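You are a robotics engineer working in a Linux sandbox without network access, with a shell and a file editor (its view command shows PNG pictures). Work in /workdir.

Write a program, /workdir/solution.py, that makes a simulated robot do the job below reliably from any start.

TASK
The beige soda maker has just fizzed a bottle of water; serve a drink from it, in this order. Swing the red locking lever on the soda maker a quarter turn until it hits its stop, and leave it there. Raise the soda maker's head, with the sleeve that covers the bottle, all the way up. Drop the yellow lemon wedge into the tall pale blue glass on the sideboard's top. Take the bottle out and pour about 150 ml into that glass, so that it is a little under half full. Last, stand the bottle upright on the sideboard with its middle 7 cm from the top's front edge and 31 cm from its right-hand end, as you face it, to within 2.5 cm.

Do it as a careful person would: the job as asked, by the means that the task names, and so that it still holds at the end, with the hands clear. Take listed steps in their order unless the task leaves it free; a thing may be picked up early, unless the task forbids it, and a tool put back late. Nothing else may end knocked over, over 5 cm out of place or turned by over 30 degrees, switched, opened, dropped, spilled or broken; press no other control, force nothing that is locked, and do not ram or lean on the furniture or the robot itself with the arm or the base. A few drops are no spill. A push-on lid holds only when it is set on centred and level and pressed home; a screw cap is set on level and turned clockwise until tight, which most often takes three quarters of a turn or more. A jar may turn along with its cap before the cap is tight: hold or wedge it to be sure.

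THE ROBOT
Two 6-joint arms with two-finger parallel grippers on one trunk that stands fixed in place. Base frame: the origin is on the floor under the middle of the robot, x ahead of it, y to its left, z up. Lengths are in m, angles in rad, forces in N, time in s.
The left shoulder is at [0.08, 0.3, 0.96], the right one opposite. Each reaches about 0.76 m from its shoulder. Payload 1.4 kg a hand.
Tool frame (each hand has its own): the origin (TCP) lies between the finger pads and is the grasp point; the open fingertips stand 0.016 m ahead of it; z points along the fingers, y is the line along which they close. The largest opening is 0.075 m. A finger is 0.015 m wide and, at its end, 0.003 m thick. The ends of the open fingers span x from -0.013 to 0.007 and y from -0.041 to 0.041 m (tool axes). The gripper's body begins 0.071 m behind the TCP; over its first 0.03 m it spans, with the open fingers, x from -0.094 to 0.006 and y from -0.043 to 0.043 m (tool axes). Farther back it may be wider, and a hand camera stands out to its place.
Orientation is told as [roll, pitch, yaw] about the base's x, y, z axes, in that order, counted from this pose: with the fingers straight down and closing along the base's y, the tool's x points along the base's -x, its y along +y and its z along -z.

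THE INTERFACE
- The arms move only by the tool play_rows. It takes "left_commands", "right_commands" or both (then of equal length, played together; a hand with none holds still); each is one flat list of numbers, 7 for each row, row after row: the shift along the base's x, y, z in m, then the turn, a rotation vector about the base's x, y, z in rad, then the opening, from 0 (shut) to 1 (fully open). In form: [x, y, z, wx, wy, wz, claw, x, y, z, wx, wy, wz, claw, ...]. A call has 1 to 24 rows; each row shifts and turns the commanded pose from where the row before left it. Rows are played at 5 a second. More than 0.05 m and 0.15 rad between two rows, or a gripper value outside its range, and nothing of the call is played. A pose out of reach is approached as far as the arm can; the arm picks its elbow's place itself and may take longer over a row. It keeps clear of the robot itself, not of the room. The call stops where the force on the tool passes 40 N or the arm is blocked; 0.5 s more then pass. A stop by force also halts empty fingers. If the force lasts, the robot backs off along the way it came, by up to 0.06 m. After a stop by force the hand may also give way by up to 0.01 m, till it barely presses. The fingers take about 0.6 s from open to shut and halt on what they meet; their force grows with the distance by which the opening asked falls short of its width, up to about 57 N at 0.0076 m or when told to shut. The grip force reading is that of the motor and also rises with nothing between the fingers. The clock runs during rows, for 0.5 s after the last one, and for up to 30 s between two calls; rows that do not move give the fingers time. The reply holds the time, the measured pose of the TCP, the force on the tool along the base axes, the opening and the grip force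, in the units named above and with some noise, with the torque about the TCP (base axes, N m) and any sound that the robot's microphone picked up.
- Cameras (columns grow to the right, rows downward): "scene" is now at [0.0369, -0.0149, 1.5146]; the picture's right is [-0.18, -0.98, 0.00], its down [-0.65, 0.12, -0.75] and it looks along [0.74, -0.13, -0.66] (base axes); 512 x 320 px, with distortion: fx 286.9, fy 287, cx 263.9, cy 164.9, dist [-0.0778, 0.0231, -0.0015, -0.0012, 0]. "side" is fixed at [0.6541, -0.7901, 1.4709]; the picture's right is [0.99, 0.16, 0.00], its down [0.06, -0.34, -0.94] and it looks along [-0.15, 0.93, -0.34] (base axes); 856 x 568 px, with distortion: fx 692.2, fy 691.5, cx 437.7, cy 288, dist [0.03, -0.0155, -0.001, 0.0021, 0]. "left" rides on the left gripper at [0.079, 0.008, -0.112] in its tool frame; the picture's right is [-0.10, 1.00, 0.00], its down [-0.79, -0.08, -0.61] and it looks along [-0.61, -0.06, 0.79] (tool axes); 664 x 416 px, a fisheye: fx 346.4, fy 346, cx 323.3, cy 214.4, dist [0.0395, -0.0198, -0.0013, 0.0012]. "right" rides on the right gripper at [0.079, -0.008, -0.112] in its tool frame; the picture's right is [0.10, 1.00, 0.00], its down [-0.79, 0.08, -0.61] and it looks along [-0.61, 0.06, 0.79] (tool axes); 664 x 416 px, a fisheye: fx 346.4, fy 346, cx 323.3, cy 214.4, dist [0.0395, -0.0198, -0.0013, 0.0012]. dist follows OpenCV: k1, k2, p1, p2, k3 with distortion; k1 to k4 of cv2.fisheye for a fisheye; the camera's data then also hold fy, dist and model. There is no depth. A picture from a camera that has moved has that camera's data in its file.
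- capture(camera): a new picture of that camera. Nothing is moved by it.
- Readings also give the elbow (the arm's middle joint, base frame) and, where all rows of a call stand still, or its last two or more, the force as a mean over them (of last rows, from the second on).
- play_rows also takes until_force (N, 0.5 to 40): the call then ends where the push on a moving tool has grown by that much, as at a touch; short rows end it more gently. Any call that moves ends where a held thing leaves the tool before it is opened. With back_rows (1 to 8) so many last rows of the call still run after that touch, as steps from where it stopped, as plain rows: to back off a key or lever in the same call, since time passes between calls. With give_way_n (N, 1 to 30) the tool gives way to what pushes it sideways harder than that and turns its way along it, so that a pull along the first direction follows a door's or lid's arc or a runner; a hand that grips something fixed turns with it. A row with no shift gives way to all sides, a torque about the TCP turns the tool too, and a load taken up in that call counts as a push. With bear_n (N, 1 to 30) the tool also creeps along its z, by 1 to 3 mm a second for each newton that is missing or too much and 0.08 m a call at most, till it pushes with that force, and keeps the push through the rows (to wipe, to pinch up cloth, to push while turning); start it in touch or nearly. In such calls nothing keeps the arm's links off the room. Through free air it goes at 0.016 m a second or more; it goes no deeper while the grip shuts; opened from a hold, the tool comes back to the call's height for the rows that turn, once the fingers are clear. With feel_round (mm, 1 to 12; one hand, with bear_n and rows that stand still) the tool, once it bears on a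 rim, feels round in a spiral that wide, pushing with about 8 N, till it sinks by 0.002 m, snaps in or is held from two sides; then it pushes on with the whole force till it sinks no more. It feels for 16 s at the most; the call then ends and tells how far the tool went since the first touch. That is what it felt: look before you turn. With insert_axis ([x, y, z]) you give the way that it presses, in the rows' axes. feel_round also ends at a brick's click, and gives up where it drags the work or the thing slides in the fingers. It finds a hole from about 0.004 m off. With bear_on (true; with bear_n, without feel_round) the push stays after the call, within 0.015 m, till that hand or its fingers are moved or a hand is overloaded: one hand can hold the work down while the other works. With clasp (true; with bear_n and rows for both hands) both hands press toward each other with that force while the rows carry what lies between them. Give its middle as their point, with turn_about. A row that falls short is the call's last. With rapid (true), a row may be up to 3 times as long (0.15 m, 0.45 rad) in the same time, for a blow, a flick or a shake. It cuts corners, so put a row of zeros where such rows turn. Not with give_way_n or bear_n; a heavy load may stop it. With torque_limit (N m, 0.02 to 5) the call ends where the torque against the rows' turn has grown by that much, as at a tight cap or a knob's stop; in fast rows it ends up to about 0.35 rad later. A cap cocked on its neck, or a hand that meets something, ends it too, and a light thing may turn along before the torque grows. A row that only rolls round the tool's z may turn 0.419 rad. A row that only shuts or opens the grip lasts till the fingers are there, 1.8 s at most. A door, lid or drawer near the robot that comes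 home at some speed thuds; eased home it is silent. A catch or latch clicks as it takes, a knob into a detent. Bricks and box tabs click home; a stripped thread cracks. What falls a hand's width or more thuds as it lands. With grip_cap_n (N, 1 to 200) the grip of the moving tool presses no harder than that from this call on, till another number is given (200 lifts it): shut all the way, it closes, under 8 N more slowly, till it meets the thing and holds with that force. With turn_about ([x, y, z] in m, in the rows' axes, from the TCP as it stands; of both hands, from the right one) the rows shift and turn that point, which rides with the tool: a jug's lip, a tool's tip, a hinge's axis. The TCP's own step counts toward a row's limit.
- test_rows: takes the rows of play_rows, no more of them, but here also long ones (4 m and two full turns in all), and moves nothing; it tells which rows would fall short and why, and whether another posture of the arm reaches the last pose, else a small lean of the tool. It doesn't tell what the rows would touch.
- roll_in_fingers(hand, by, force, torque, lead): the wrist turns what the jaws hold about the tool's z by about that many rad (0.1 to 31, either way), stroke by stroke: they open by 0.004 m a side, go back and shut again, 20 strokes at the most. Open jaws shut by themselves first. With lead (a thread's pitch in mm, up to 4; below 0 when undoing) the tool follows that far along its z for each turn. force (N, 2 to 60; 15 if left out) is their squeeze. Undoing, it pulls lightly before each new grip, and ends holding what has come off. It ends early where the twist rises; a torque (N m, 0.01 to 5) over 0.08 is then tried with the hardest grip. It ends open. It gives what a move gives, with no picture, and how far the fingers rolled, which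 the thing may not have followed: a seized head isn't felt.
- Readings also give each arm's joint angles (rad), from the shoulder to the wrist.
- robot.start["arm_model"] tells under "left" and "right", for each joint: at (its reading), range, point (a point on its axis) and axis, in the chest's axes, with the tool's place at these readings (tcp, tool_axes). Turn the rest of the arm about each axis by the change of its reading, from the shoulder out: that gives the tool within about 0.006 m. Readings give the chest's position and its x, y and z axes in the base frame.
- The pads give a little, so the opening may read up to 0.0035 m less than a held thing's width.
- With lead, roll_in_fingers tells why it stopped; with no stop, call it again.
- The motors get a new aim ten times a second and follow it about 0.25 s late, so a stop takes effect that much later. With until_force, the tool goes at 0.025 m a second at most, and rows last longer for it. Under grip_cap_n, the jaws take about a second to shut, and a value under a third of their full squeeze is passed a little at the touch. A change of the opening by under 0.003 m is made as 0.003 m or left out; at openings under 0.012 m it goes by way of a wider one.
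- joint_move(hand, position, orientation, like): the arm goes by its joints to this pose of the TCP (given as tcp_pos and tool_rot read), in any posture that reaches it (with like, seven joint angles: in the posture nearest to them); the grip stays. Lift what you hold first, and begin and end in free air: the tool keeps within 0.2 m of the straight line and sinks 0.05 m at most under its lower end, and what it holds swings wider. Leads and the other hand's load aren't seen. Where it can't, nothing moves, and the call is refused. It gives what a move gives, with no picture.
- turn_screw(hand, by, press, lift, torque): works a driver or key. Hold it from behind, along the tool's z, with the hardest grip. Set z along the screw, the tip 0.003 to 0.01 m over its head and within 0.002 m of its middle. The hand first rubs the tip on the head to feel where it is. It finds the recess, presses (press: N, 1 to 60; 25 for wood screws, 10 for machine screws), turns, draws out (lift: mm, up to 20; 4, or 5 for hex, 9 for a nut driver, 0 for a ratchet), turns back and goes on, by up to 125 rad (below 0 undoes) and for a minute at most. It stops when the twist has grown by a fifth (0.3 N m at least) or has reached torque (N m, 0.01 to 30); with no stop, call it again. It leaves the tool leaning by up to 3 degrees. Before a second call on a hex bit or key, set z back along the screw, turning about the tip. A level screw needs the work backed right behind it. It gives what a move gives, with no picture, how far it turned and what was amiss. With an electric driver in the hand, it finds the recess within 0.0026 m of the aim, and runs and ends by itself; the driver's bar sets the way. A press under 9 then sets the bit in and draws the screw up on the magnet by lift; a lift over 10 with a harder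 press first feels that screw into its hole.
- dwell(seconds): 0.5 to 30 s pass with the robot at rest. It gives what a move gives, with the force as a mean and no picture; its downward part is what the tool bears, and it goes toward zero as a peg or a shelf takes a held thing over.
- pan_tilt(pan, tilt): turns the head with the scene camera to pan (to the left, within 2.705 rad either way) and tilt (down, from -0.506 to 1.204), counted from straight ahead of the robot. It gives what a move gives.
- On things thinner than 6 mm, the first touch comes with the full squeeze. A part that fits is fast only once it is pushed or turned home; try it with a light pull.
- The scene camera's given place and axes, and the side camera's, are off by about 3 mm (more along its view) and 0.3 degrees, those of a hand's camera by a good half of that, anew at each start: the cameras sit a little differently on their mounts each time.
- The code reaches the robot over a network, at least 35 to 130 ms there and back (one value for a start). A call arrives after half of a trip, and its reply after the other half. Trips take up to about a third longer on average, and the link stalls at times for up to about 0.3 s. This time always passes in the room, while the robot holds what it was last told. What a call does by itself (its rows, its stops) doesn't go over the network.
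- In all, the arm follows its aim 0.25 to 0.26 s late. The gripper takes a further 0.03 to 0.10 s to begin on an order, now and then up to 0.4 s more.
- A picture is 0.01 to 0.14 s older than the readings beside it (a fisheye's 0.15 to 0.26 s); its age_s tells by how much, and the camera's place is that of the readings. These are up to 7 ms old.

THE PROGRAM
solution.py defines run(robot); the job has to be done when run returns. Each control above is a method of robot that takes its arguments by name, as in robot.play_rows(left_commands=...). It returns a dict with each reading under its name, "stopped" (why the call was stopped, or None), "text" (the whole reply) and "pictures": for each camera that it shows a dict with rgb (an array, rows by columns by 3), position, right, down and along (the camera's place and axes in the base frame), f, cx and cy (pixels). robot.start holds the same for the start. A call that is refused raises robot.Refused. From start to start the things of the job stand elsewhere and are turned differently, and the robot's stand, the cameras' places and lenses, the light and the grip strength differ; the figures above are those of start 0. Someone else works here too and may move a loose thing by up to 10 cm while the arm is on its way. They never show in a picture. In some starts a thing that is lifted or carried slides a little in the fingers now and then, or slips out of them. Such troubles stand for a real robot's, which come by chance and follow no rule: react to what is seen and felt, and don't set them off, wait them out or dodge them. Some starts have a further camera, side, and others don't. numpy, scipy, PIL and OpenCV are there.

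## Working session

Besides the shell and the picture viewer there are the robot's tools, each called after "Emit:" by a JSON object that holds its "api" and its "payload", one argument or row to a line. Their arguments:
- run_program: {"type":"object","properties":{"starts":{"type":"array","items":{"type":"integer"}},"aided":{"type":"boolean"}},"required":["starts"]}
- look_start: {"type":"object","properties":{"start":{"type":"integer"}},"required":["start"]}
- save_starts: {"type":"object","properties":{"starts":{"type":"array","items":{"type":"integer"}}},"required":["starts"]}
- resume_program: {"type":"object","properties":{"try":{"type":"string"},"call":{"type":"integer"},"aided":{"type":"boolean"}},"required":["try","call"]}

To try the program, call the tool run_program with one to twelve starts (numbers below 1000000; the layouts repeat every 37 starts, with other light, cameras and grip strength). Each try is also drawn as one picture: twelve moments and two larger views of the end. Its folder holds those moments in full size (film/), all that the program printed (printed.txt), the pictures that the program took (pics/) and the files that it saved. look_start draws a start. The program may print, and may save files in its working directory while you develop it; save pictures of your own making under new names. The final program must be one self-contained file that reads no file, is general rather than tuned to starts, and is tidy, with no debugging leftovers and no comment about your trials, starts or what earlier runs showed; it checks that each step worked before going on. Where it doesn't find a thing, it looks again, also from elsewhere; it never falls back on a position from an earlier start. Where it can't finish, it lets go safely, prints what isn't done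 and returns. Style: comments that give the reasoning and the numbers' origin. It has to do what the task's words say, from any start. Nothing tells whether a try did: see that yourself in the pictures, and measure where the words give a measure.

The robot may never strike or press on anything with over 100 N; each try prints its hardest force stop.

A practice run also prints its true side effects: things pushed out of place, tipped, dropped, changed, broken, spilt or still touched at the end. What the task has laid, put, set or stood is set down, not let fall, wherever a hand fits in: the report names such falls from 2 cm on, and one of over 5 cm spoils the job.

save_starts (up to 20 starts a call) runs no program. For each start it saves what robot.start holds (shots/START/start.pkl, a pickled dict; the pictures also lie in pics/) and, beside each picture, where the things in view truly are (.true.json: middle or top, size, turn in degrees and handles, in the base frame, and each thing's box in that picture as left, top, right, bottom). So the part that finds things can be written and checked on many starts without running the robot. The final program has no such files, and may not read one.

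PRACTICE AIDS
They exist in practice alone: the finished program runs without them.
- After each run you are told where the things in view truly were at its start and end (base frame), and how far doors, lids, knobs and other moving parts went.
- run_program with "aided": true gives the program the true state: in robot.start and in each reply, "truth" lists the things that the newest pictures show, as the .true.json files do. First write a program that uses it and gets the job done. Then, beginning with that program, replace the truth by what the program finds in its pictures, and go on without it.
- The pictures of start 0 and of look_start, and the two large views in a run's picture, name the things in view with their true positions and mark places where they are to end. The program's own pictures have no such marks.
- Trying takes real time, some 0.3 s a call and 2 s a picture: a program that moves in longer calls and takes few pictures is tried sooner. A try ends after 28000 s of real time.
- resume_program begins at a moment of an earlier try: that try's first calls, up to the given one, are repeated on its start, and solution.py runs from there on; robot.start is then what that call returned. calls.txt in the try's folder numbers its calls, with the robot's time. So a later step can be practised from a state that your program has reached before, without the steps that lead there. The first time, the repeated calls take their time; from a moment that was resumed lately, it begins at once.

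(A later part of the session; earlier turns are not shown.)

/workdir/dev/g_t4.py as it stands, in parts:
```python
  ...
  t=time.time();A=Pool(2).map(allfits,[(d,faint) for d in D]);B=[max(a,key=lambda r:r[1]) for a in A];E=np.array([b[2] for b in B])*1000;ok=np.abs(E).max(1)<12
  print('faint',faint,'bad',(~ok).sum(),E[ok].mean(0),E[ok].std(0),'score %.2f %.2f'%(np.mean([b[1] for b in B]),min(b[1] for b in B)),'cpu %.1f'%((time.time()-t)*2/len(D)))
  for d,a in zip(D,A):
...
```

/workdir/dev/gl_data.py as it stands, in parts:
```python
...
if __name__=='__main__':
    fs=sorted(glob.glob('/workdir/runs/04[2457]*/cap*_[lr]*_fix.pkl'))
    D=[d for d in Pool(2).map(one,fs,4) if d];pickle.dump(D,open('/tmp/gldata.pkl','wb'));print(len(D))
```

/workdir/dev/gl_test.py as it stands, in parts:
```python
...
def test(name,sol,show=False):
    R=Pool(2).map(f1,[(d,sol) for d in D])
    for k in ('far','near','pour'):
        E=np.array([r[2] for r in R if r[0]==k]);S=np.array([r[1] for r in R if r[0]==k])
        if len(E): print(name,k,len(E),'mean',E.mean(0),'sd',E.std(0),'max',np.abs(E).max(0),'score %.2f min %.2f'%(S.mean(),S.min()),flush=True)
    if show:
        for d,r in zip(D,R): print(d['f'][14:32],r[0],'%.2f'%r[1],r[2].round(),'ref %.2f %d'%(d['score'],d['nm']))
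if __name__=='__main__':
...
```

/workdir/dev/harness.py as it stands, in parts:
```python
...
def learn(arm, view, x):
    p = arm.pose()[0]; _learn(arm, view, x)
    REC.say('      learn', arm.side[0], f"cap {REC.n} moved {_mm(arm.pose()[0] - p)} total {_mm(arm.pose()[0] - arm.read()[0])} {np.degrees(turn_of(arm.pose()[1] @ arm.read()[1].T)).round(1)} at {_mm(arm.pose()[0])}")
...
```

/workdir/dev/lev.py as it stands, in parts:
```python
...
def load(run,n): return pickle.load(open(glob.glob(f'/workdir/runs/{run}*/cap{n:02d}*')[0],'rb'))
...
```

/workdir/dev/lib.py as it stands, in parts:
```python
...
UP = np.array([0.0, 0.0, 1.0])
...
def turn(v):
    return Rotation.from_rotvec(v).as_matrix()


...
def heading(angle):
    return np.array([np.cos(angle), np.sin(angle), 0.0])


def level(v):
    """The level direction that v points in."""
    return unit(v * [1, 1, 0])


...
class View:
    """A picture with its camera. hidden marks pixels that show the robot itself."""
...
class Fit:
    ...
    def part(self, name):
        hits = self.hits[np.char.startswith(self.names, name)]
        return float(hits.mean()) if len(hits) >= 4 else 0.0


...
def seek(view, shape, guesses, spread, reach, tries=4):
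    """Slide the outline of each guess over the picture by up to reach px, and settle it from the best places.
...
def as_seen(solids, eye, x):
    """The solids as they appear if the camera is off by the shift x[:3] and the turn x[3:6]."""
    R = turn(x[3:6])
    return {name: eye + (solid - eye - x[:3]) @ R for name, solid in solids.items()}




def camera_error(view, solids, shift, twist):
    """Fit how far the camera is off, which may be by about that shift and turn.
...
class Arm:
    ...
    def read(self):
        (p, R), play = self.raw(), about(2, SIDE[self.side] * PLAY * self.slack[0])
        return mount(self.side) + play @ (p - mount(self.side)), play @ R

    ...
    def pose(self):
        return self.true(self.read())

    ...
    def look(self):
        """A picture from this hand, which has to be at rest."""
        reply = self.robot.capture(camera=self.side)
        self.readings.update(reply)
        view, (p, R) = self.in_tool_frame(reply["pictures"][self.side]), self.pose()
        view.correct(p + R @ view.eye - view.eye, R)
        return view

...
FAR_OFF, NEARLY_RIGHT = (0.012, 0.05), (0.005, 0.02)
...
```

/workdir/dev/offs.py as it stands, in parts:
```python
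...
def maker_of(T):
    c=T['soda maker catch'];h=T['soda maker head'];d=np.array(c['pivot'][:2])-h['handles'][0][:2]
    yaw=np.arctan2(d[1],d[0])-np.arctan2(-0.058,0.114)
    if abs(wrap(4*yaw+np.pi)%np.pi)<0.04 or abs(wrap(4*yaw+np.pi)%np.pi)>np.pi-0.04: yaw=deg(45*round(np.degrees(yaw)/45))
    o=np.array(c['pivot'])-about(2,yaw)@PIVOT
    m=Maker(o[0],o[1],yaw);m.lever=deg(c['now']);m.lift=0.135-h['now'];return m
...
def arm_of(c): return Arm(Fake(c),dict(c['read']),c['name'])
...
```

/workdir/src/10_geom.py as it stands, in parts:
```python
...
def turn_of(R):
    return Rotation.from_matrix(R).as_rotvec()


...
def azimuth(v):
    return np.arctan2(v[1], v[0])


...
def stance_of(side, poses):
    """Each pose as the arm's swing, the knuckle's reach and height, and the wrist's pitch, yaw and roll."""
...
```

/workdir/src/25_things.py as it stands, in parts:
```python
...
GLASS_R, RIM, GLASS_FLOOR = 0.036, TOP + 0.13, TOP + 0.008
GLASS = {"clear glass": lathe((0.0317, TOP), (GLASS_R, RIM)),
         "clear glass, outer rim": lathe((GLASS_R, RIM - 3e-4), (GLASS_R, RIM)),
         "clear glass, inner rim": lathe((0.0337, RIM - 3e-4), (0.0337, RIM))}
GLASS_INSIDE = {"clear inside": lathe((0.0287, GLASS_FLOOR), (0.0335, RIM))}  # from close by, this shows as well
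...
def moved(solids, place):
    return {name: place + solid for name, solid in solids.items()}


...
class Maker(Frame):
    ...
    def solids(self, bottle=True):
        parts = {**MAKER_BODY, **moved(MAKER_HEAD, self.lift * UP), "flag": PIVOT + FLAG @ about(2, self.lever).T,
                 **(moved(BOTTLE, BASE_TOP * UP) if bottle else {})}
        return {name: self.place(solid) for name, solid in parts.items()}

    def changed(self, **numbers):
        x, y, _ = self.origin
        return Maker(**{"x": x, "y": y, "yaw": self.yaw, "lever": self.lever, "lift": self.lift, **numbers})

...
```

```bash
cd /workdir; cat src/60_maker.py; cat dev/harness.py | head -150
```

```text
# ---------------------------------------------------------------- the lever
# A fingertip pushes the flag round. It takes about 0.05 N m.

QUARTER, LEVER_TORQUE = np.pi / 2, 0.05


def lever_stroke(arm, maker, R, gap, finger, radius, end, dip, cost):
    """The tip pushes the flag's long end away (radius above 0), or sweeps its short end aside (below 0).

    The tip's innermost corner keeps that radius, and its lowest one dips that far below the flag's top.
    None if another part of the finger would touch near the shaft."""
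    skin = np.vstack([finger_points(gap, sign, np.arange(0.016, -0.04, -0.004), 4)
                      for sign in ((1, -1) if gap == 0 else (finger,))])
    tip, skin = skin[skin[:, 2] > 0.015] @ R.T, skin @ R.T
    height = tip[:, 2].min() + dip - 0.012
    skin = skin[np.abs(skin[:, 2] - height) < 0.013]
    angles = np.linspace(min(maker.lever, end - 0.2), end, 6)
    ways = np.sign(radius) * about(2, maker.yaw + angles)[:, :, 0]
    outward = np.cross(ways, UP)
    shift = abs(radius) - (tip @ outward.T).min(0)
    radii = skin @ outward.T + shift
    ahead = np.where(np.abs(np.sign(radius) * radii - 0.006) < 0.026, skin @ ways.T, -1.0)  # beside the flag
    touch = np.average(radii, 0, np.exp((ahead - ahead.max(0)) / 0.001))
    if touch.min() < 0.7 * abs(radius):
        return None
    places = maker.place(PIVOT) - height * UP + shift[:, None] * outward - (ahead.max(0) + 0.004)[:, None] * ways
    places = [places[0] - 0.007 * ways[0], *places, places[-1] - 0.009 * ways[-1]]
    return Plan(arm, gap, [(p, R) for p in places], cost, rise=0.2, angles=angles, tip=tip.mean(0) @ R,
                pushes=LEVER_TORQUE / np.minimum(touch, 0.025)[:, None] * ways)


def lever_plans(work, tight):
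    """Where the hand doesn't get all the way round the long end, the short end has to finish the turn."""
    maker, plans, step = work.maker, [], 1 if tight else 2
    pivot = maker.place(PIVOT)
    strokes = [(0.019, 90, 0.01, 0.0), (0.014, 90, 0.01, 0.25)]  # radius, end, dip and cost
    if maker.lever < deg(42):
        strokes += [(0.019, 62, 0.01, 0.5), (0.019, 52, 0.01, 0.6), (0.014, 52, 0.01, 0.75)]
        strokes += [(0.011, 48, 0.007, 1.1)] * tight
    else:
        strokes += [(-0.010, 90, 0.01, 0.1)] + [(-0.010, 90, 0.007, 0.35), (-0.013, 90, 0.007, 0.7)] * tight
    for arm, off, pitch, roll in itertools.product(work.arms, deg(np.arange(-30, 41, 5 * step)),
                                                   deg(np.arange(0, 28, 4.5 * step)), deg(np.arange(-90, 91, 15 * step))):
        R = aim(bearing(arm.side, pivot) + off, pitch, roll)
        if arm.spare([(pivot - 0.045 * R[:, 2], R)])[0] > 0:
            awkward = 0.1 * abs(off) + 0.2 * pitch
            plans += [lever_stroke(arm, maker, R, gap, finger, radius, deg(end), dip, cost + awkward + gap)
                      for gap, finger in ((0, 1), (FULL_GAP, 1), (FULL_GAP, -1)) for radius, end, dip, cost in strokes]
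    return [plan for plan in plans if plan]


def plan_lever(work):
    """At the end of the arms' reach, more postures are tried, and smaller holds on the flag."""
    blocks = work.blocks("lever")

    def room(plan):
        stroke, balls = plan.poses[1:-1], plan.arm.balls(plan.gap)
        least = plan.gaps(blocks, stroke).min()
        if least > 0:
            passing = [(plan.angles[k], [plan.backed(by, k) for by in (0, 0.015, 0.03)], balls) for k in (0, -1)]
            passing += [(angle, [pose], balls[balls[:, 2] < 0]) for angle, pose in zip(plan.angles, stroke)]
            for angle, poses, own in passing:
                least = min(least, gaps_to(work.maker.changed(lever=angle).lever_blocks(), poses, own).min() + 0.004)
            least = min(least, plan.way_in(blocks), plan.way_in(blocks, -1))
        return least

    plan = work.choose(lever_plans(work, False), room, least_spare=0.012)
    return plan if plan and plan.cost < 1.2 else work.choose(lever_plans(work, True), room, least_spare=0.001)


def swing_lever(work):
    plan = plan_lever(work)
    if not plan:
        raise Trouble("no hand gets at the lever")
    work.approach(plan)
    arm, (_, *stroke, after), end = plan.arm, plan.poses, plan.angles[-1]
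    arm.push_at, rows = plan.tip, []
    for (p, R), push in zip(stroke, plan.pushes):
        rows += arm.rows_through([(p, R)], 0.04, push)
    if end == QUARTER:  # a little farther and 1.5 N harder, to be sure of the stop
        rows += arm.rows_through([(p + 0.002 * unit(push), R)], 0.04, push + 1.5 * unit(push)) + [STILL] * 2
    arm.play(rows + arm.rows_through([(p, R)], 0.04, 0 * UP) + arm.rows_through([after], 0.04) + [STILL])
    arm.follow([plan.backed(0.07, -1)], 0.08, rest=1)
    angle, doubt = work.measure(arm, "lever", end)
    work.maker.lever = QUARTER if end == QUARTER and is_at_stop(angle, doubt) else min(angle, deg(80))
    if work.maker.lever < end - deg(9):
        raise Trouble("the lever didn't go far enough")


def is_at_stop(angle, doubt):
    return angle > QUARTER - deg(3) - min(2 * doubt, deg(10))


# ---------------------------------------------------------------- the head
# It sticks at the bottom harder than the soft wrist can lift, and a harder pull would tip the maker.
# So the fingers first squeeze it up against the open latch. From there a finger under its tab lifts it.

LOOSE = 0.008  # from this lift on, it sticks no more


def plan_squeeze(work):
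    """The upper finger has to lie over the latch, the lower under the head, and neither near the fizz button.

    They close upright: on a slant, they would drag the latch along, and the lever off its stop."""
    maker, plans = work.maker, []
    latch = maker.place([[a, PIVOT[1], LATCH_TOP] for a in (0.013, 0.02, 0.027)])
    underside = maker.place([[a, -0.031, HEAD_UNDERSIDE] for a in np.arange(-0.02, 0.04, 0.005)])
    tips = maker.place([[a, b, (LATCH_TOP + HEAD_UNDERSIDE) / 2] for a in np.arange(0.01, 0.055, 0.003)
                        for b in np.arange(-0.044, -0.015, 0.002)])
    button = post(maker.place([0.005, 0, 0]), 0.022, 1.15, 1.2)  # with the way that it rises
    near = [button, maker.lever_blocks()[0], post(maker.origin, 0.0233, 1.08, 1.13), *maker.body_blocks()[1:]]
    fingers = np.vstack([finger_points(gap, sign, [0.016, 0.002, -0.012, -0.03], 3)
                         for gap in (FULL_GAP, 0.056) for sign in (1, -1)])
    for yaw, roll in itertools.product(deg(np.arange(-10, 91, 5)), (QUARTER, -QUARTER)):
        R = aim(maker.yaw + yaw, 0, roll)
        P = tips - 0.016 * R[:, 2]
        hold = np.min([inside_finger((spots - P[:, None]) @ R).max(1) for spots in (latch, underside)], 0)
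        margin = np.minimum(hold, distance_to(near, P[:, None] + fingers @ R.T).min(1) - 0.001)
        if margin.max() > 0:
            cost = np.exp(-margin.max() / 0.004)
            plans += [Plan(arm, FULL_GAP, [(P[margin.argmax()], R)], cost, margin=margin.max()) for arm in work.arms]
    blocks = work.blocks()
    return work.choose(plans, lambda plan: plan.way_in(blocks), wanted=0.003)


def squeeze_head(work):
    plan = plan_squeeze(work)
    if not plan:
        raise Trouble("no hand gets at the maker's head")
    work.approach(plan)
    arm, (p, R) = plan.arm, plan.poses[0]
    # The jaws stop at 0.058 m while it sticks, and at the head's own 0.042 m once it has come loose.
    for force in (28, 40, 55):
        arm.set_gap(0, grip_cap_n=force)
        arm.play([STILL] * 4)
        if arm.gap() < 0.052:
            break
    lift = float(np.clip(0.056 - arm.gap(), 0, 0.015))
    # Should the upper finger rub on the latch as it lets go, then the way that keeps the lever at its stop.
    p = p + lift / 2 * UP - 0.008 * heading(work.maker.yaw + QUARTER)
    arm.follow([(p, R)], 0.05)
    arm.let_go(FULL_GAP)
    arm.follow([backed((p, R), 0.07)], 0.07, rest=1)
    work.maker.lift = lift
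    work.maker.lift = work.measure(arm, "lift", lift)[0]
    if work.maker.lift < LOOSE:
        raise Trouble("the maker's head didn't come loose")
    with contextlib.suppress(Trouble):  # from here the flag may be hard to make out
        angle, doubt = work.measure(arm, "lever", QUARTER)
        if not is_at_stop(angle, doubt):
            work.maker.lever = min(angle, deg(80))


def plan_lift(work):
    """With the hand on its side, the lower fingertip goes under the tab."""
    maker, plans = work.maker, []
    for arm, yaw, pitch, roll in itertools.product(work.arms, deg(np.arange(-40, 41, 10)), deg([0, 10]), deg([90, -90])):
        R = aim(maker.yaw + yaw, pitch, roll)
        tip = np.array([-0.003, -np.sign(R[2, 1]) * FULL_GAP / 2, 0.016])
        poses = [(maker.place([-0.056 - 0.006 * abs(np.sin(yaw)), 0, TAB_UNDERSIDE + lift]) - R @ tip, R)
                 for lift in (maker.lift - 0.011, maker.lift, HEAD_TRAVEL)]
        plans.append(Plan(arm, FULL_GAP, poses, 0.4 * yaw ** 2 + 0.3 * pitch, tip=tip))
    low, high = work.blocks(), work.blocks("head")
    return work.choose(plans, lambda plan: min(plan.way_in(low), plan.gaps(high, between(*plan.poses[1:], 0.035)).min()),
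                       wanted=0.003, least_spare=0.012)


def lift_head(work):
    plan = plan_lift(work)
    if not plan:
        raise Trouble("no hand gets under the maker's tab")
    work.approach(plan)
    arm, (_, under, (top, R)) = plan.arm, plan.poses
    arm.push_at, arm.heard = plan.tip - [0, 0, 0.008], ""
    # The push bends the arm by some 0.14 m. It is built up and taken off within one call, since the
    # robot would take the arm for blocked. Once moving, the head runs some 0.02 m ahead of the hand.
    end = max(top[2] - 0.02, under[0][2] + 0.005) * UP + top * [1, 1, 0]
    rows = arm.rows_through([under], 0.2, work.lift_force * UP) + arm.rows_through([(end, R)], 0.06) + [STILL] * 2
    work.lift_force += 1.2  # for the next go, should this one fall short
    arm.play(rows + arm.rows_through([(end - 0.01 * UP, R)], 0.2, 0 * UP) + [STILL])
    p = arm.meant()[0] - max(arm.miss()[0][2], 0) * UP
    work.maker.lift = HEAD_TRAVEL if "click" in arm.heard else work.maker.lift + max(p[2] - under[0][2], 0)
    arm.follow([(p, R), backed((p, R), 0.09)], 0.08, rest=1)
    work.maker.lift = work.measure(arm, "lift", work.maker.lift, FAR_OFF)[0]
    if work.maker.lift < HEAD_TRAVEL - 0.005:
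        raise Trouble("the maker's head didn't go all the way up")
    work.maker.lift = HEAD_TRAVEL
    work.look_round()


# ================================================================ development harness
import sys, time, pickle, traceback, copy
sys.path.insert(0, '/workdir/dev')
from rec import Rec
_run = run
REC = None
def _mm(v): return np.round(np.asarray(v) * 1000).astype(int)
def _truth():
    T = REC.T; out = []
    if 'soda maker catch' in T: out.append(f"lever {T['soda maker catch']['now']:.0f} pivot {_mm(T['soda maker catch']['pivot'][:2])}")
    if 'soda maker head' in T: out.append(f"lift {135 - 1000 * T['soda maker head']['now']:.0f}")
    for n in ('lemon wedge', 'tall glass', 'soda bottle'):
        if n in T: out.append(f"{n.split()[-1]} {_mm(T[n]['centre'])}")
    return ' '.join(out)
def _describe(r):
    p, Rm = r.poses[0]; z = Rm[:, 2]; st = stance_of(r.arm.side, [r.poses[0]])[0]
    return (f"{r.arm.side[0]} c{r.cost:.2f} room {r.room*1000:.0f} spare {r.spare*1000:.0f} p {_mm(p)} az {np.degrees(azimuth(z)):.0f} pitch {np.degrees(np.arcsin(z[2])):.0f} wyaw {np.degrees(st[4]):.0f} roll {np.degrees(st[5]):.0f} gap {r.gap:.3f} "
            + ' '.join(f"{k}={np.round(getattr(r, k), 3)}" for k in ('margin', 'width', 'hand') if hasattr(r, k)) + (f' F {np.linalg.norm(r.pushes, axis=1).round(1)}' if hasattr(r, 'pushes') else '') + (f" end {np.degrees(r.angles[-1]):.0f}" if hasattr(r, 'angles') else ''))
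_depth = [0]
def _wrap_plan(name):
    f = globals()[name]
    def g(*a, **k):
        _depth[0] += 1
        try: r = f(*a, **k)
        finally: _depth[0] -= 1
        if not _depth[0]: REC.say(' ', name, _describe(r) if r else 'NONE')
        return r
    globals()[name] = g
for _n in [n for n in list(globals()) if n.startswith('plan_')]: _wrap_plan(_n)
def _wrap(owner, name, show=None, tag=False):
    f = getattr(owner, name, None) if owner else globals().get(name)
    if f is None: return
    def g(*a, **k):
        old = REC.tag
        if tag: REC.tag = name
        try: r = f(*a, **k)
        finally: REC.tag = old
        if show:
            s = show(r, *a)
            if s: REC.say('   ', name, s)
        return r
    setattr(owner, name, g) if owner else globals().__setitem__(name, g)
def _fit(r, *a): return f"score {r.score:.2f} n {len(r.hits)} shift {_mm(r.x[:3])} turn {np.degrees(r.x[3:6]).round(1)}" + (f" value {r.x[6]:.4f} +- {r.error[6]:.4f} part {r.part('flag'):.2f} {r.part('head'):.2f} | {_truth()}" if len(r.x) > 6 and r.error is not None else '')
_wrap(None, 'camera_error', _fit); _wrap(None, 'fit_moving', _fit)
_learn = Arm.learn
def learn(arm, view, x):
    p = arm.pose()[0]; _learn(arm, view, x)
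    REC.say('      learn', arm.side[0], f"cap {REC.n} moved {_mm(arm.pose()[0] - p)} total {_mm(arm.pose()[0] - arm.read()[0])} {np.degrees(turn_of(arm.pose()[1] @ arm.read()[1].T)).round(1)} at {_mm(arm.pose()[0])}")
Arm.learn = learn
_wrap(Arm, 'trim', lambda r, arm, *a: f"miss {_mm(arm.miss()[0])} {np.degrees(arm.miss()[1]).round(1)} lead {_mm(arm.lead[0])}")
_wrap(Arm, 'set_gap', lambda r, arm, gap, *a: f"{gap:.3f} -> {arm.gap():.4f} F {arm.value('grasp_force')} miss {_mm(arm.miss()[0])}")
_wrap(None, 'touch_down', lambda r, arm, pose, *a: f"at {_mm(r[0] - pose[0])} miss {_mm(arm.miss()[0])}")
_wrap(None, 'find_lemon', lambda r, *a: f"{r and (_mm(r.origin), round(np.degrees(r.yaw)))} true {REC.T.get('lemon wedge') and (_mm(REC.T['lemon wedge']['centre']), REC.T['lemon wedge'].get('yaw'))}")
_wrap(None, 'find_glass', lambda r, *a: f"{None if r is None else _mm(r)} true {REC.T.get('tall glass') and _mm(REC.T['tall glass']['centre'])}")
_wrap(None, 'find_near', lambda r, *a: f"{None if r is None else _mm(r)} | {_truth()}")
_wrap(None, 'bottle_holds', lambda r, *a: f"{r}")
_wrap(None, 'tilt_to', lambda r, work, plan, tilt, *a: f"{np.degrees(tilt):.1f} miss {_mm(plan.arm.miss()[0])} {np.degrees(plan.arm.miss()[1]).round(1)} bottle {REC.T.get('soda bottle', {}).get('tilt', '')}")
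_wrap(None, 'watch_glass', lambda r, *a: f"{r and round(r)} cap {REC.n}", True)
_wrap(Workplace, 'locate_glass', lambda r, w: f"floor change {np.subtract(*np.percentile(w.glass_floor - _floor.pop(), [85, 15])) if _floor else 0:.2f}" + (_floor.append(w.glass_floor) or ''))
_floor = []
_wrap(Workplace, 'locate_maker', lambda r, w: f"{_mm(w.maker.place(PIVOT))} {np.degrees(w.maker.yaw):.1f} | {_truth()}")
for _n in ('fix', 'measure', 'fix_by_glass', 'look_for'): _wrap(Workplace, _n, None, True)
for _n in ('sight_lemon',): _wrap(None, _n, None, True)
exec(open('/workdir/dev/extra.py').read())
def _logged(attempt):
    def at(w):
        REC.say('BEGIN', attempt.__name__); WORK[:] = [w]
        try: attempt(w)
        except Trouble as e: REC.say('TROUBLE', attempt.__name__, e, '|', _truth()); SEQ.append(f"{attempt.__name__}!({e})"); raise
        REC.say('END', attempt.__name__, '|', _truth()); SEQ.append(f"{attempt.__name__[:5]}{REC.last['time_s']:.0f}")
        if attempt.__name__ in ('swing_lever', 'squeeze_head') and 'soda maker catch' in REC.T: SEQ[-1] += f"<{REC.T['soda maker catch']['now']:.0f}>"
    return at
STEPS[:] = [s._replace(attempt=_logged(globals()[s.attempt.__name__])) for s in STEPS[:globals().get('LAST', 9)]]
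WORK = []
SEQ = []
def run(robot):
    global REC
    REC = Rec(robot)
    REC.say('START', _truth())
    try: _run(REC)
    except Exception: REC.say(traceback.format_exc()); SEQ.append(traceback.format_exc()[-200:])
    w = WORK and WORK[0]
    if w and w.poured and w.bottle is not None:
        left = bottle_holds(w.picture(), w.bottle)
        SEQ.append(f"| seen {w.poured:.0f} ml, bottle {w.fill + w.poured:.0f} -> {left and round(left)}")
        g = REC.T.get('goal of soda bottle')
        if g: SEQ.append(f"goal err {_mm(w.top.place(GOAL) - g['centre'])[:2]}")
    REC.say('FINISH', _truth())
    print(' '.join(SEQ), f"w{time.time() - REC.t0:.0f}")
_wrap(None, 'sight_grip', lambda r, w, arm: f"mouth {_mm(w.grip.mouth - MOUTH)} swivel {np.degrees(GRIP_PITCH - np.arcsin(w.grip.axes[2, 2])):.1f} gap {arm.gap():.4f} tilt {REC.T.get('soda bottle', {}).get('tilt', '')}", True)
```

```bash
cd /workdir; python3 - <<'E'
import re,glob,numpy as np
for run in ('044','045','047','048'):
    T=[];M=[]
    for f in glob.glob(f'runs/{run}_*/log.txt'):
        for m in re.finditer(r'learn (\w) cap (\d+) moved \[(.*?)\] total \[(.*?)\] \[(.*?)\]',open(f).read()):
            mv,t,w=[np.array(m[k].split(),float) for k in (3,4,5)]
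            T.append([np.linalg.norm(mv),np.linalg.norm(t),np.linalg.norm(w)])
    T=np.array(T);print(run,len(T),np.percentile(T,[50,90,99,100],axis=0).round(1).tolist())
E
grep -n "learn\|camera_error" runs/048_start19/log.txt | head -12 | cut -c1-150; nproc
```

```text
044 621 [[1.0, 12.9, 4.1], [6.6, 25.4, 5.5], [19.4, 46.3, 7.5], [44.6, 48.7, 7.8]]
045 128 [[2.1, 15.2, 3.6], [10.0, 25.7, 4.9], [24.8, 32.0, 5.8], [28.3, 32.4, 6.5]]
047 5 [[15.4, 16.4, 3.9], [23.3, 19.3, 5.9], [27.3, 20.8, 6.7], [27.7, 20.9, 6.8]]
048 2 [[17.9, 22.5, 4.7], [26.1, 34.4, 4.9], [28.0, 37.1, 4.9], [28.2, 37.4, 4.9]]
9:[11 195s w27]     camera_error score 0.58 n 499 shift [ 1 10  2] turn [-1.3  3.7 -2. ]
10:[11 195s w27]       learn l cap 9 moved [-2  7 -2] total [-2  7 -2] [-1.3  3.7 -2. ] at [ 491  285 1016]
17:[21 213s w79]     camera_error score 0.59 n 330 shift [-18  14 -38] turn [-7.3 -7.6  0.1]
18:[21 213s w79]       learn l cap 12 moved [-20  15 -13] total [-14  23 -26] [-2.2 -3.6 -2.5] at [ 462   -5 1024]
19:[23 216s w89]     camera_error score 0.46 n 349 shift [  0   0 -12] turn [-5.1 -5.2  0. ]
22:[26 218s w102]     camera_error score 0.79 n 118 shift [-1  0  0] turn [-0.  -0.1  0. ]
32:[36 231s w144]     camera_error score 0.75 n 215 shift [-2 -1  2] turn [ 0.1  0.  -0. ]
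42:[46 242s w178]     camera_error score 0.76 n 213 shift [-1  0  1] turn [ 0. -0. -0.]
52:[56 253s w217]     camera_error score 0.76 n 194 shift [-1 -1  1] turn [ 0. -0. -0.]
62:[66 264s w257]     camera_error score 0.75 n 215 shift [-2 -1  2] turn [ 0.1  0.  -0. ]
72:[77 278s w300]     camera_error score 0.74 n 163 shift [-1 -1  0] turn [ 0.1 -0.  -0. ]
82:[87 289s w336]     camera_error score 0.78 n 183 shift [-2 -1  1] turn [ 0.1  0.  -0. ]
2
```

```bash
cd /workdir; sed -n 1,20p runs/048_start19/log.txt | cut -c1-200; ls runs/048_start19/*.pkl | head -20; cat dev/offs.py; grep -n "learn l" runs/044_start19/log.txt | head -30 | cut -c1-130
```

```text
[0 189s w0] START lever 90 pivot [703  60] lift 135 wedge [653 262 867] glass [580 -90 925] bottle [653 118 989]
[4 189s w7]     locate_maker [ 698   61 1185] 0.5 | lever 90 pivot [703  60] lift 135 wedge [653 262 867] glass [580 -90 925] bottle [653 118 989]
[6 189s w10]     find_glass [580 -91   0] true [580 -90 925]
[6 189s w10]     locate_glass floor change 0.00
[7 189s w11]     find_near [747 377 860] | lever 90 pivot [703  60] lift 135 wedge [653 262 867] glass [580 -90 925] bottle [653 118 989]
[7 189s w11] BEGIN serve_lemon
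[8 189s w13]     find_lemon (array([646, 259,   0]), 100) true (array([653, 262, 867]), 96.0)
[8 189s w13]   plan_pick l c1.32 room 18 spare 39 p [641 261 879] az -24 pitch -55 wyaw -12 roll 47 gap 0.065 
[11 195s w27]     camera_error score 0.58 n 499 shift [ 1 10  2] turn [-1.3  3.7 -2. ]
[11 195s w27]       learn l cap 9 moved [-2  7 -2] total [-2  7 -2] [-1.3  3.7 -2. ] at [ 491  285 1016]
[13 199s w35]     find_lemon (array([648, 269,   0]), 92) true (array([653, 262, 867]), 96.0)
[14 200s w38]     trim miss [1 0 0] [ 0.2  0.2 -0.3] lead [0 0 0]
[15 200s w40]     find_lemon (array([652, 268,   0]), 92) true (array([653, 262, 867]), 96.0)
[16 202s w44]     touch_down at [ 0  0 12] miss [  1   1 -19]
[17 207s w56]     set_gap 0.000 -> 0.0133 F 7.5 miss [ -3   2 -12]
[19 210s w64]   plan_drop l c0.32 room 10 spare 67 p [ 572  -85 1024] az -37 pitch -20 wyaw 0 roll -0 gap 0.040 
[21 213s w79]     camera_error score 0.59 n 330 shift [-18  14 -38] turn [-7.3 -7.6  0.1]
[21 213s w79]       learn l cap 12 moved [-20  15 -13] total [-14  23 -26] [-2.2 -3.6 -2.5] at [ 462   -5 1024]
[23 216s w89]     camera_error score 0.46 n 349 shift [  0   0 -12] turn [-5.1 -5.2  0. ]
[23 216s w89] TROUBLE serve_lemon the glass isn't where it was seen | lever 90 pivot [703  60] lift 135 wedge [ 571  -90 1039] glass [580 -90 925] bottle [653 118 989]
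runs/048_start19/cap01_left_.pkl
runs/048_start19/cap02_right_.pkl
runs/048_start19/cap03_scene_.pkl
runs/048_start19/cap04_scene_look_for.pkl
runs/048_start19/cap05_scene_look_for.pkl
runs/048_start19/cap06_scene_look_for.pkl
runs/048_start19/cap07_scene_.pkl
runs/048_start19/cap08_scene_look_for.pkl
runs/048_start19/cap09_left_fix.pkl
runs/048_start19/cap10_left_sight_lemon.pkl
runs/048_start19/cap11_left_sight_lemon.pkl
runs/048_start19/cap12_left_fix.pkl
runs/048_start19/cap13_left_fix.pkl
runs/048_start19/cap14_scene_look_for.pkl
runs/048_start19/cap15_scene_.pkl
runs/048_start19/cap16_scene_look_for.pkl
runs/048_start19/cap17_scene_look_for.pkl
runs/048_start19/cap18_scene_.pkl
runs/048_start19/cap19_scene_look_for.pkl
runs/048_start19/cap20_scene_look_for.pkl
import sys,pickle,glob;sys.path[:0]=['/workdir','/workdir/dev']
from lib import *
np.set_printoptions(precision=1,suppress=True,linewidth=200)
def maker_of(T):
    c=T['soda maker catch'];h=T['soda maker head'];d=np.array(c['pivot'][:2])-h['handles'][0][:2]
    yaw=np.arctan2(d[1],d[0])-np.arctan2(-0.058,0.114)
    if abs(wrap(4*yaw+np.pi)%np.pi)<0.04 or abs(wrap(4*yaw+np.pi)%np.pi)>np.pi-0.04: yaw=deg(45*round(np.degrees(yaw)/45))
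    o=np.array(c['pivot'])-about(2,yaw)@PIVOT
    m=Maker(o[0],o[1],yaw);m.lever=deg(c['now']);m.lift=0.135-h['now'];return m
class Fake:
    def __init__(s,c): s.c=c;s.start={"pictures":{c["name"]:c["cam"]}}
    def capture(s,camera): return {'pictures':{camera:s.c['cam']}}
def arm_of(c): return Arm(Fake(c),dict(c['read']),c['name'])
if __name__=='__main__':
  out=[]
  for f in sorted(glob.glob('/workdir/runs/*/cap*_left_*.pkl')+glob.glob('/workdir/runs/*/cap*_right_*.pkl')):
    c=pickle.load(open(f,'rb'))
    if 'soda maker head' not in c['T'] or 'soda maker catch' not in c['T']: continue
    try: a=arm_of(c);m=maker_of(c['T'])
    except Exception as e: continue
    v=a.look();D=m.solids()
    fit=seek(v,lambda x:as_seen(D,v.eye,x),np.zeros(6),np.r_[[0.015]*3,[0.05]*3],70)
    if fit.score<0.56 or len(fit.hits)<200: continue
    a.learn(v,fit.x);q,qt=joints_for(a.side,[a.read(),a.pose()])[0]
    out.append((f.split('/')[-2].split('start')[1],a.side,q,a.read(),a.pose(),np.array(a.value('force')),f))
    print(f.split('/')[-2][:3],out[-1][0],a.side[0],f.split('_')[-1][:-4].ljust(7),round(fit.score,2),'q',np.degrees(q).round(0),'d',np.degrees(qt-q),'sh',a.shift*1000,flush=True)
  pickle.dump(out,open('/tmp/offs.pkl','wb'))
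8:[8 17s w58]       learn l cap 5 moved [ 17  -4 -16] total [ 17  -4 -16] [ 3.7  2.3 -0.8] at [ 608   52 1217]
11:[10 19s w66]       learn l cap 6 moved [-2  1  1] total [ 16  -2 -14] [ 3.9  3.1 -1.6] at [ 635   49 1226]
15:[14 26s w88]       learn l cap 7 moved [-1  1  1] total [ 15  -1 -13] [ 4.1  3.8 -2.2] at [ 623   53 1234]
20:[16 37s w126]       learn l cap 8 moved [10 -1  0] total [ 11   4 -20] [ 2.5  2.9 -1. ] at [ 620  101 1208]
23:[18 40s w134]       learn l cap 9 moved [-1 -2 -1] total [ 10   4 -21] [ 1.9  3.7 -1. ] at [ 658   92 1197]
28:[25 50s w172]       learn l cap 10 moved [-1  0  0] total [ 10   2 -21] [ 2.2  3.4 -1.1] at [ 607   94 1213]
38:[32 67s w223]       learn l cap 14 moved [0 3 3] total [  8   6 -17] [ 1.9  3.5 -2.5] at [ 603  142 1221]
41:[34 70s w233]       learn l cap 15 moved [ 0 -3 -1] total [ 10   5 -19] [ 1.7  3.1 -1.9] at [ 664  102 1201]
46:[40 79s w266]       learn l cap 16 moved [1 2 0] total [ 10   6 -19] [ 1.9  3.4 -2.1] at [ 619  125 1207]
57:[47 98s w320]       learn l cap 20 moved [-3  1 -2] total [ 12   2 -20] [ 3.2  2.5 -1.7] at [ 600   72 1203]
60:[49 101s w329]       learn l cap 21 moved [ 1 -2  0] total [ 12   2 -21] [ 2.8  3.  -1.1] at [ 654   77 1197]
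64:[56 110s w358]       learn l cap 22 moved [ 0  1 -1] total [ 12   1 -22] [ 3.2  2.7 -1.5] at [ 609   68 1208]
86:[72 148s w477]       learn l cap 27 moved [-1  4  3] total [ 13   1 -13] [ 3.2  2.6 -1.8] at [ 520  124 1172]
89:[74 150s w489]       learn l cap 28 moved [ 0 -1  0] total [ 14   1 -14] [ 3.1  2.5 -1.4] at [ 552  120 1167]
94:[79 161s w535]       learn l cap 29 moved [-1 -1  1] total [ 12  -2 -12] [ 3.3  2.  -1.2] at [ 492  122 1269]
105:[86 174s w577]       learn l cap 34 moved [ 0 10 -7] total [ -1  15 -17] [-2.5  1.7 -2.5] at [ 517  275 1019]
```

```bash
cd /workdir; ./build.sh dev/harness.py; cat > /tmp/t1.py <<'E'
import sys;sys.path[:0]=['/workdir','/workdir/dev']
from offs import *
d='/workdir/runs/048_start19/'
cam=None
for n in ('01_left_','09_left_fix','12_left_fix','13_left_fix'):
    c=pickle.load(open(d+f'cap{n}.pkl','rb'));a=arm_of(c);T=c['T']
    if cam: a.camera=cam
    v=a.look();cam=a.camera
    if n[:2]=='01': continue
    m=maker_of(T);g=np.r_[T['tall glass']['centre'][:2],0]
    print(n,'stance',np.degrees(stance_of('left',[a.read()])[0][[0,3,4,5]]),'az',np.degrees(azimuth(a.read()[1][:,2])),'q',np.degrees(c['read']['left_joint angles']))
    for name,sol in (('both',{**m.solids(),**moved({**GLASS,**GLASS_INSIDE},g)}),('glass',moved({**GLASS,**GLASS_INSIDE},g))):
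      for off in (FAR_OFF,(0.02,0.08)):
        fit=camera_error(v,sol,*off);b=arm_of(c);b.camera=cam;vv=b.look();b.learn(vv,fit.x)
        print('  ',name,off,'%.2f'%fit.score,len(fit.hits),'glass %.2f'%fit.part('clear glass'),(b.pose()[0]-b.read()[0])*1000,np.degrees(turn_of(b.pose()[1]@b.read()[1].T)),'err',b.error[[1,2]]*1000,np.degrees(b.error[[0,3,4,5]]))
E
python3 /tmp/t1.py; sed -n '/def stance_of/,/^def stretched/p' src/10_geom.py
```

```text
built
09_left_fix stance [ 10.  133.6 -43.9  32.9] az -43.054017175078336 q [-10.    5.5   0.  105.9  22.3  46.1 -32.9]
   both (0.012, 0.05) 0.57 736 glass 0.63 [ 1.5  1.3 -8.8] [-1.9  2.6 -0.6] err [11.6 -5.1] [ 0.8  2.9 -2.  -0. ]
   both (0.02, 0.08) 0.57 735 glass 0.63 [ 1.6  1.1 -9. ] [-1.9  2.6 -0.6] err [11.6 -5.4] [ 0.7  2.8 -2.  -0.1]
   glass (0.012, 0.05) 0.70 236 glass 0.66 [-2.   7.7 -8. ] [-1.9  2.9 -0.3] err [10.2 -3.2] [ 1.8  3.7 -2.4  0.7]
   glass (0.02, 0.08) 0.72 236 glass 0.69 [ -0.    7.8 -13.6] [-2.7  2.6 -0.6] err [ 12.3 -10.5] [ 2.1  3.5 -3.4  0.6]
12_left_fix stance [-39.2 119.1   3.3  -3.6] az -35.42077307074084 q [39.1 15.2  0.  90.8 13.1 93.2  3.6]
   both (0.012, 0.05) 0.64 859 glass 0.50 [  6.8   7.2 -16.1] [ 2.5  3.2 -1.5] err [12.2 -3.2] [ 1.8  4.  -2.8  1.7]
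   both (0.02, 0.08) 0.64 860 glass 0.50 [  6.8   7.1 -16. ] [ 2.5  3.2 -1.5] err [12.3 -3.1] [ 1.8  4.  -2.8  1.7]
   glass (0.012, 0.05) 0.59 330 glass 0.64 [-18.1  19.1 -26. ] [-2.1 -3.6  0.9] err [-32.8 -37.2] [ 0.  -4.2  1.1  0.2]
   glass (0.02, 0.08) 0.71 284 glass 0.78 [-48.9 -29.7 -24.2] [  1.3 -13.1  -7.7] err [-33.  -53.7] [-8.3 -9.5  4.5  8.9]
13_left_fix stance [-39.4 114.2   4.5  -2.8] az -34.48433758716709 q [39.4 41.1  0.  51.2 21.8 94.6  2.8]
   both (0.012, 0.05) 0.68 570 glass 0.67 [  8.3   8.7 -19.2] [ 2.6  2.9 -1.5] err [11.  -5.9] [ 1.7  3.8 -2.8  1.6]
   both (0.02, 0.08) 0.69 566 glass 0.68 [  7.9   8.9 -19. ] [ 2.6  3.  -1.6] err [10.8 -5.4] [ 1.7  3.9 -2.9  1.6]
   glass (0.012, 0.05) 0.66 416 glass 0.70 [  8.3   7.9 -19.4] [2.5 2.7 1.4] err [11.4 -6.7] [ 0.9  3.6  0.6 -0. ]
   glass (0.02, 0.08) 0.66 416 glass 0.70 [  8.2   8.1 -19.3] [2.5 2.7 1.3] err [11.3 -6.5] [0.9 3.7 0.4 0.1]
def stance_of(side, poses):
    """Each pose as the arm's swing, the knuckle's reach and height, and the wrist's pitch, yaw and roll."""
    P, R = np.array([p[0] for p in poses]), np.array([p[1] for p in poses])
    W = P - R @ WRIST_TO_TCP - mount(side)
    swing = np.arctan2(W[:, 1], W[:, 0])
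    R = about(2, -swing) @ R
    x, z = R[:, :, 0], R[:, :, 2]
    tip = (np.arctan2(z[:, 0], z[:, 2]) + np.pi / 2) % (2 * np.pi) - np.pi / 2
    x0 = np.stack([np.cos(tip), 0 * tip, -np.sin(tip)], 1)
    return np.stack([swing, np.hypot(W[:, 0], W[:, 1]) - WRIST * np.sin(tip), W[:, 2] - WRIST * np.cos(tip), tip,
                     np.arcsin(np.clip(z[:, 1], -1, 1)),
                     np.arctan2((x * np.cross(z, x0)).sum(1), (x * x0).sum(1))], 1)


def poses_of(side, stances):
    swing, r, h, tip, yaw, roll = np.transpose(stances)
    R = about(2, swing) @ about(1, tip) @ about(0, -yaw) @ about(2, roll)
    r, h = r + WRIST * np.sin(tip), h + WRIST * np.cos(tip)
    return list(zip(mount(side) + np.stack([r * np.cos(swing), r * np.sin(swing), h], 1) + R @ WRIST_TO_TCP, R))


def span_of(stances):
    """The knuckle's distance from the shoulder, which lies 0.02 m off the axis of the swing."""
    return np.hypot(stances[:, 1] - 0.02, stances[:, 2])


def stretched(stances, span):
```

```bash
cd /workdir/dev; cat > gl_test2.py <<'E'
from gl_data import *
D=[d for d in pickle.load(open('/tmp/gldata.pkl','rb'))]
def f1(a):
    k,d,bad=a;c=pickle.load(open(d['f'],'rb'));v=View(c['cam']);v.eye,v.axes,v.hidden=d['eye'],d['axes'],d['hidden']
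    rng=np.random.default_rng(k)
    near=d['gap']<0.025 and np.linalg.norm(d['p']-d['g']-RIM*UP)<0.075
    m=maker_of(c['T']);m=m.changed(x=m.origin[0]+rng.normal()*0.002,y=m.origin[1]+rng.normal()*0.002,yaw=m.yaw+rng.normal()*0.01)
    e0=np.r_[rng.normal(size=2)*0.0015,0]+bad*heading(rng.uniform(0,6.28))
    glass=moved({**GLASS,**GLASS_INSIDE},d['g']+e0)
    rough=camera_error(v,{**m.solids(d['gap']<0.025),**glass},*(NEARLY_RIGHT if near else FAR_OFF))
    fit=seek(v,lambda x:as_seen(glass,v.eye,x),rough.x[None],np.repeat([0.003,0.012],3),16,2)
    out=[]
    for f in (rough,fit):
        p=v.eye+f.x[:3]+turn(f.x[3:6])@(d['p']-v.eye);e=p-d['ref']-e0;ah=level(d['g']-v.eye)
        out.append(np.array([e@ah,e@np.cross(UP,ah),e[2]])*1000)
    return 'near' if near else 'far' if d['gap']<0.025 else 'pour',rough.score,fit.score,out[0],out[1],np.linalg.norm(fit.x[:3])*1000,rough.part('clear glass')
for bad in map(float,sys.argv[1:]):
    R=Pool(2).map(f1,[(k,d,bad) for k,d in enumerate(D)])
    for k in ('far','near','pour'):
        Q=[r for r in R if r[0]==k]
        if not Q: continue
        print(bad,k,len(Q),'rough score',np.percentile([r[1] for r in Q],[0,10,50,100]).round(2).tolist(),'glass',np.percentile([r[2] for r in Q],[0,10,50,90,100]).round(2).tolist(),'shift max %.0f'%max(r[5] for r in Q))
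        for j in (3,4):
            E=np.array([r[j] for r in Q]);print('     mean',E.mean(0),'sd',E.std(0),'max',np.abs(E).max(0))
    if not bad:
        for d,r in zip(D,R):
            if r[2]<0.56 or np.abs(r[4]).max()>6: print(d['f'][14:34],r[0],'%.2f %.2f'%r[1:3],r[3].round(),r[4].round(),'ref %.2f %d'%(d['score'],d['nm']))
E
sed -i 's/04\[2457\]/04[24578]/' gl_data.py; export OMP_NUM_THREADS=1; time python3 gl_data.py; time python3 gl_test2.py 0 0.03
```

```text
68
0.0 far 26 rough score [0.52, 0.53, 0.61, 0.74] glass [0.51, 0.54, 0.64, 0.69, 0.71] shift max 36
     mean [-0.4  0.3 -0.1] sd [2.7 1.8 1. ] max [7.  5.7 2. ]
     mean [-0.8  0.2  0.4] sd [2.2 2.  1.3] max [5.7 5.7 4.7]
0.0 near 20 rough score [0.34, 0.55, 0.65, 0.74] glass [0.45, 0.63, 0.68, 0.77, 0.79] shift max 24
     mean [-1.6  0.6  0.2] sd [7.9 1.7 1.2] max [34.6  6.4  3. ]
     mean [-1.7  0.5  0.2] sd [7.6 1.7 1.1] max [33.6  6.2  2.9]
0.0 pour 22 rough score [0.52, 0.58, 0.61, 0.72] glass [0.52, 0.57, 0.65, 0.69, 0.69] shift max 21
     mean [-0.3  0.3  0.1] sd [1.6 0.8 0.8] max [6.7 3.8 3.8]
     mean [-0.1  0.3  0.1] sd [1.8 0.9 0.7] max [8.1 4.3 3.5]
044_start21/cap28_le pour 0.58 0.58 [-7.  4.  4.] [-8.  4.  4.] ref 0.64 250
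044_start27/cap281_r pour 0.52 0.52 [0. 0. 0.] [ 0. -0.  0.] ref 0.52 207
044_start3/cap39_lef near 0.59 0.68 [1. 6. 3.] [1. 6. 3.] ref 0.75 214
045_start8/cap30_lef far 0.57 0.51 [-3.  0. -1.] [-4. -0. -1.] ref 0.57 261
045_start8/cap34_lef far 0.53 0.54 [-4.  0.  1.] [-6. -1.  1.] ref 0.57 274
047_start8/cap23_lef far 0.56 0.54 [-3.  1. -1.] [-2.  0. -1.] ref 0.57 273
048_start19/cap12_le far 0.61 0.52 [-0.  2.  2.] [-1.  1.  5.] ref 0.64 397
048_start19/cap13_le near 0.34 0.45 [-35.   2.  -1.] [-34.   3.  -1.] ref 0.68 154
0.03 far 26 rough score [0.35, 0.4, 0.49, 0.58] glass [0.21, 0.27, 0.52, 0.63, 0.68] shift max 44
     mean [-2.3 -3.7  0.4] sd [17.2 16.6  6.2] max [32.4 32.7 13.4]
     mean [-1.6 -2.5  0.4] sd [15.3 11.1  5.7] max [33.9 24.  12.6]
0.03 near 20 rough score [0.38, 0.44, 0.5, 0.68] glass [0.2, 0.32, 0.56, 0.69, 0.7] shift max 25
     mean [-4.8 -0.5  1.4] sd [20.1 15.4  3.5] max [30.8 30.6  8.8]
     mean [-5.9  0.6  1. ] sd [18.6 11.9  3.5] max [34.9 33.   7.7]
0.03 pour 22 rough score [0.4, 0.44, 0.52, 0.69] glass [0.4, 0.43, 0.65, 0.68, 0.69] shift max 36
     mean [-0.3  0.3  0.7] sd [10.2  3.7  3.9] max [22.7  7.2 10. ]
     mean [0.4 0.2 0.3] sd [8.5 3.3 3. ] max [22.   6.8  7.5]
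real	1m9.049s
user	2m5.834s
sys	0m2.548s

real	1m43.379s
user	3m2.769s
sys	0m4.065s
```

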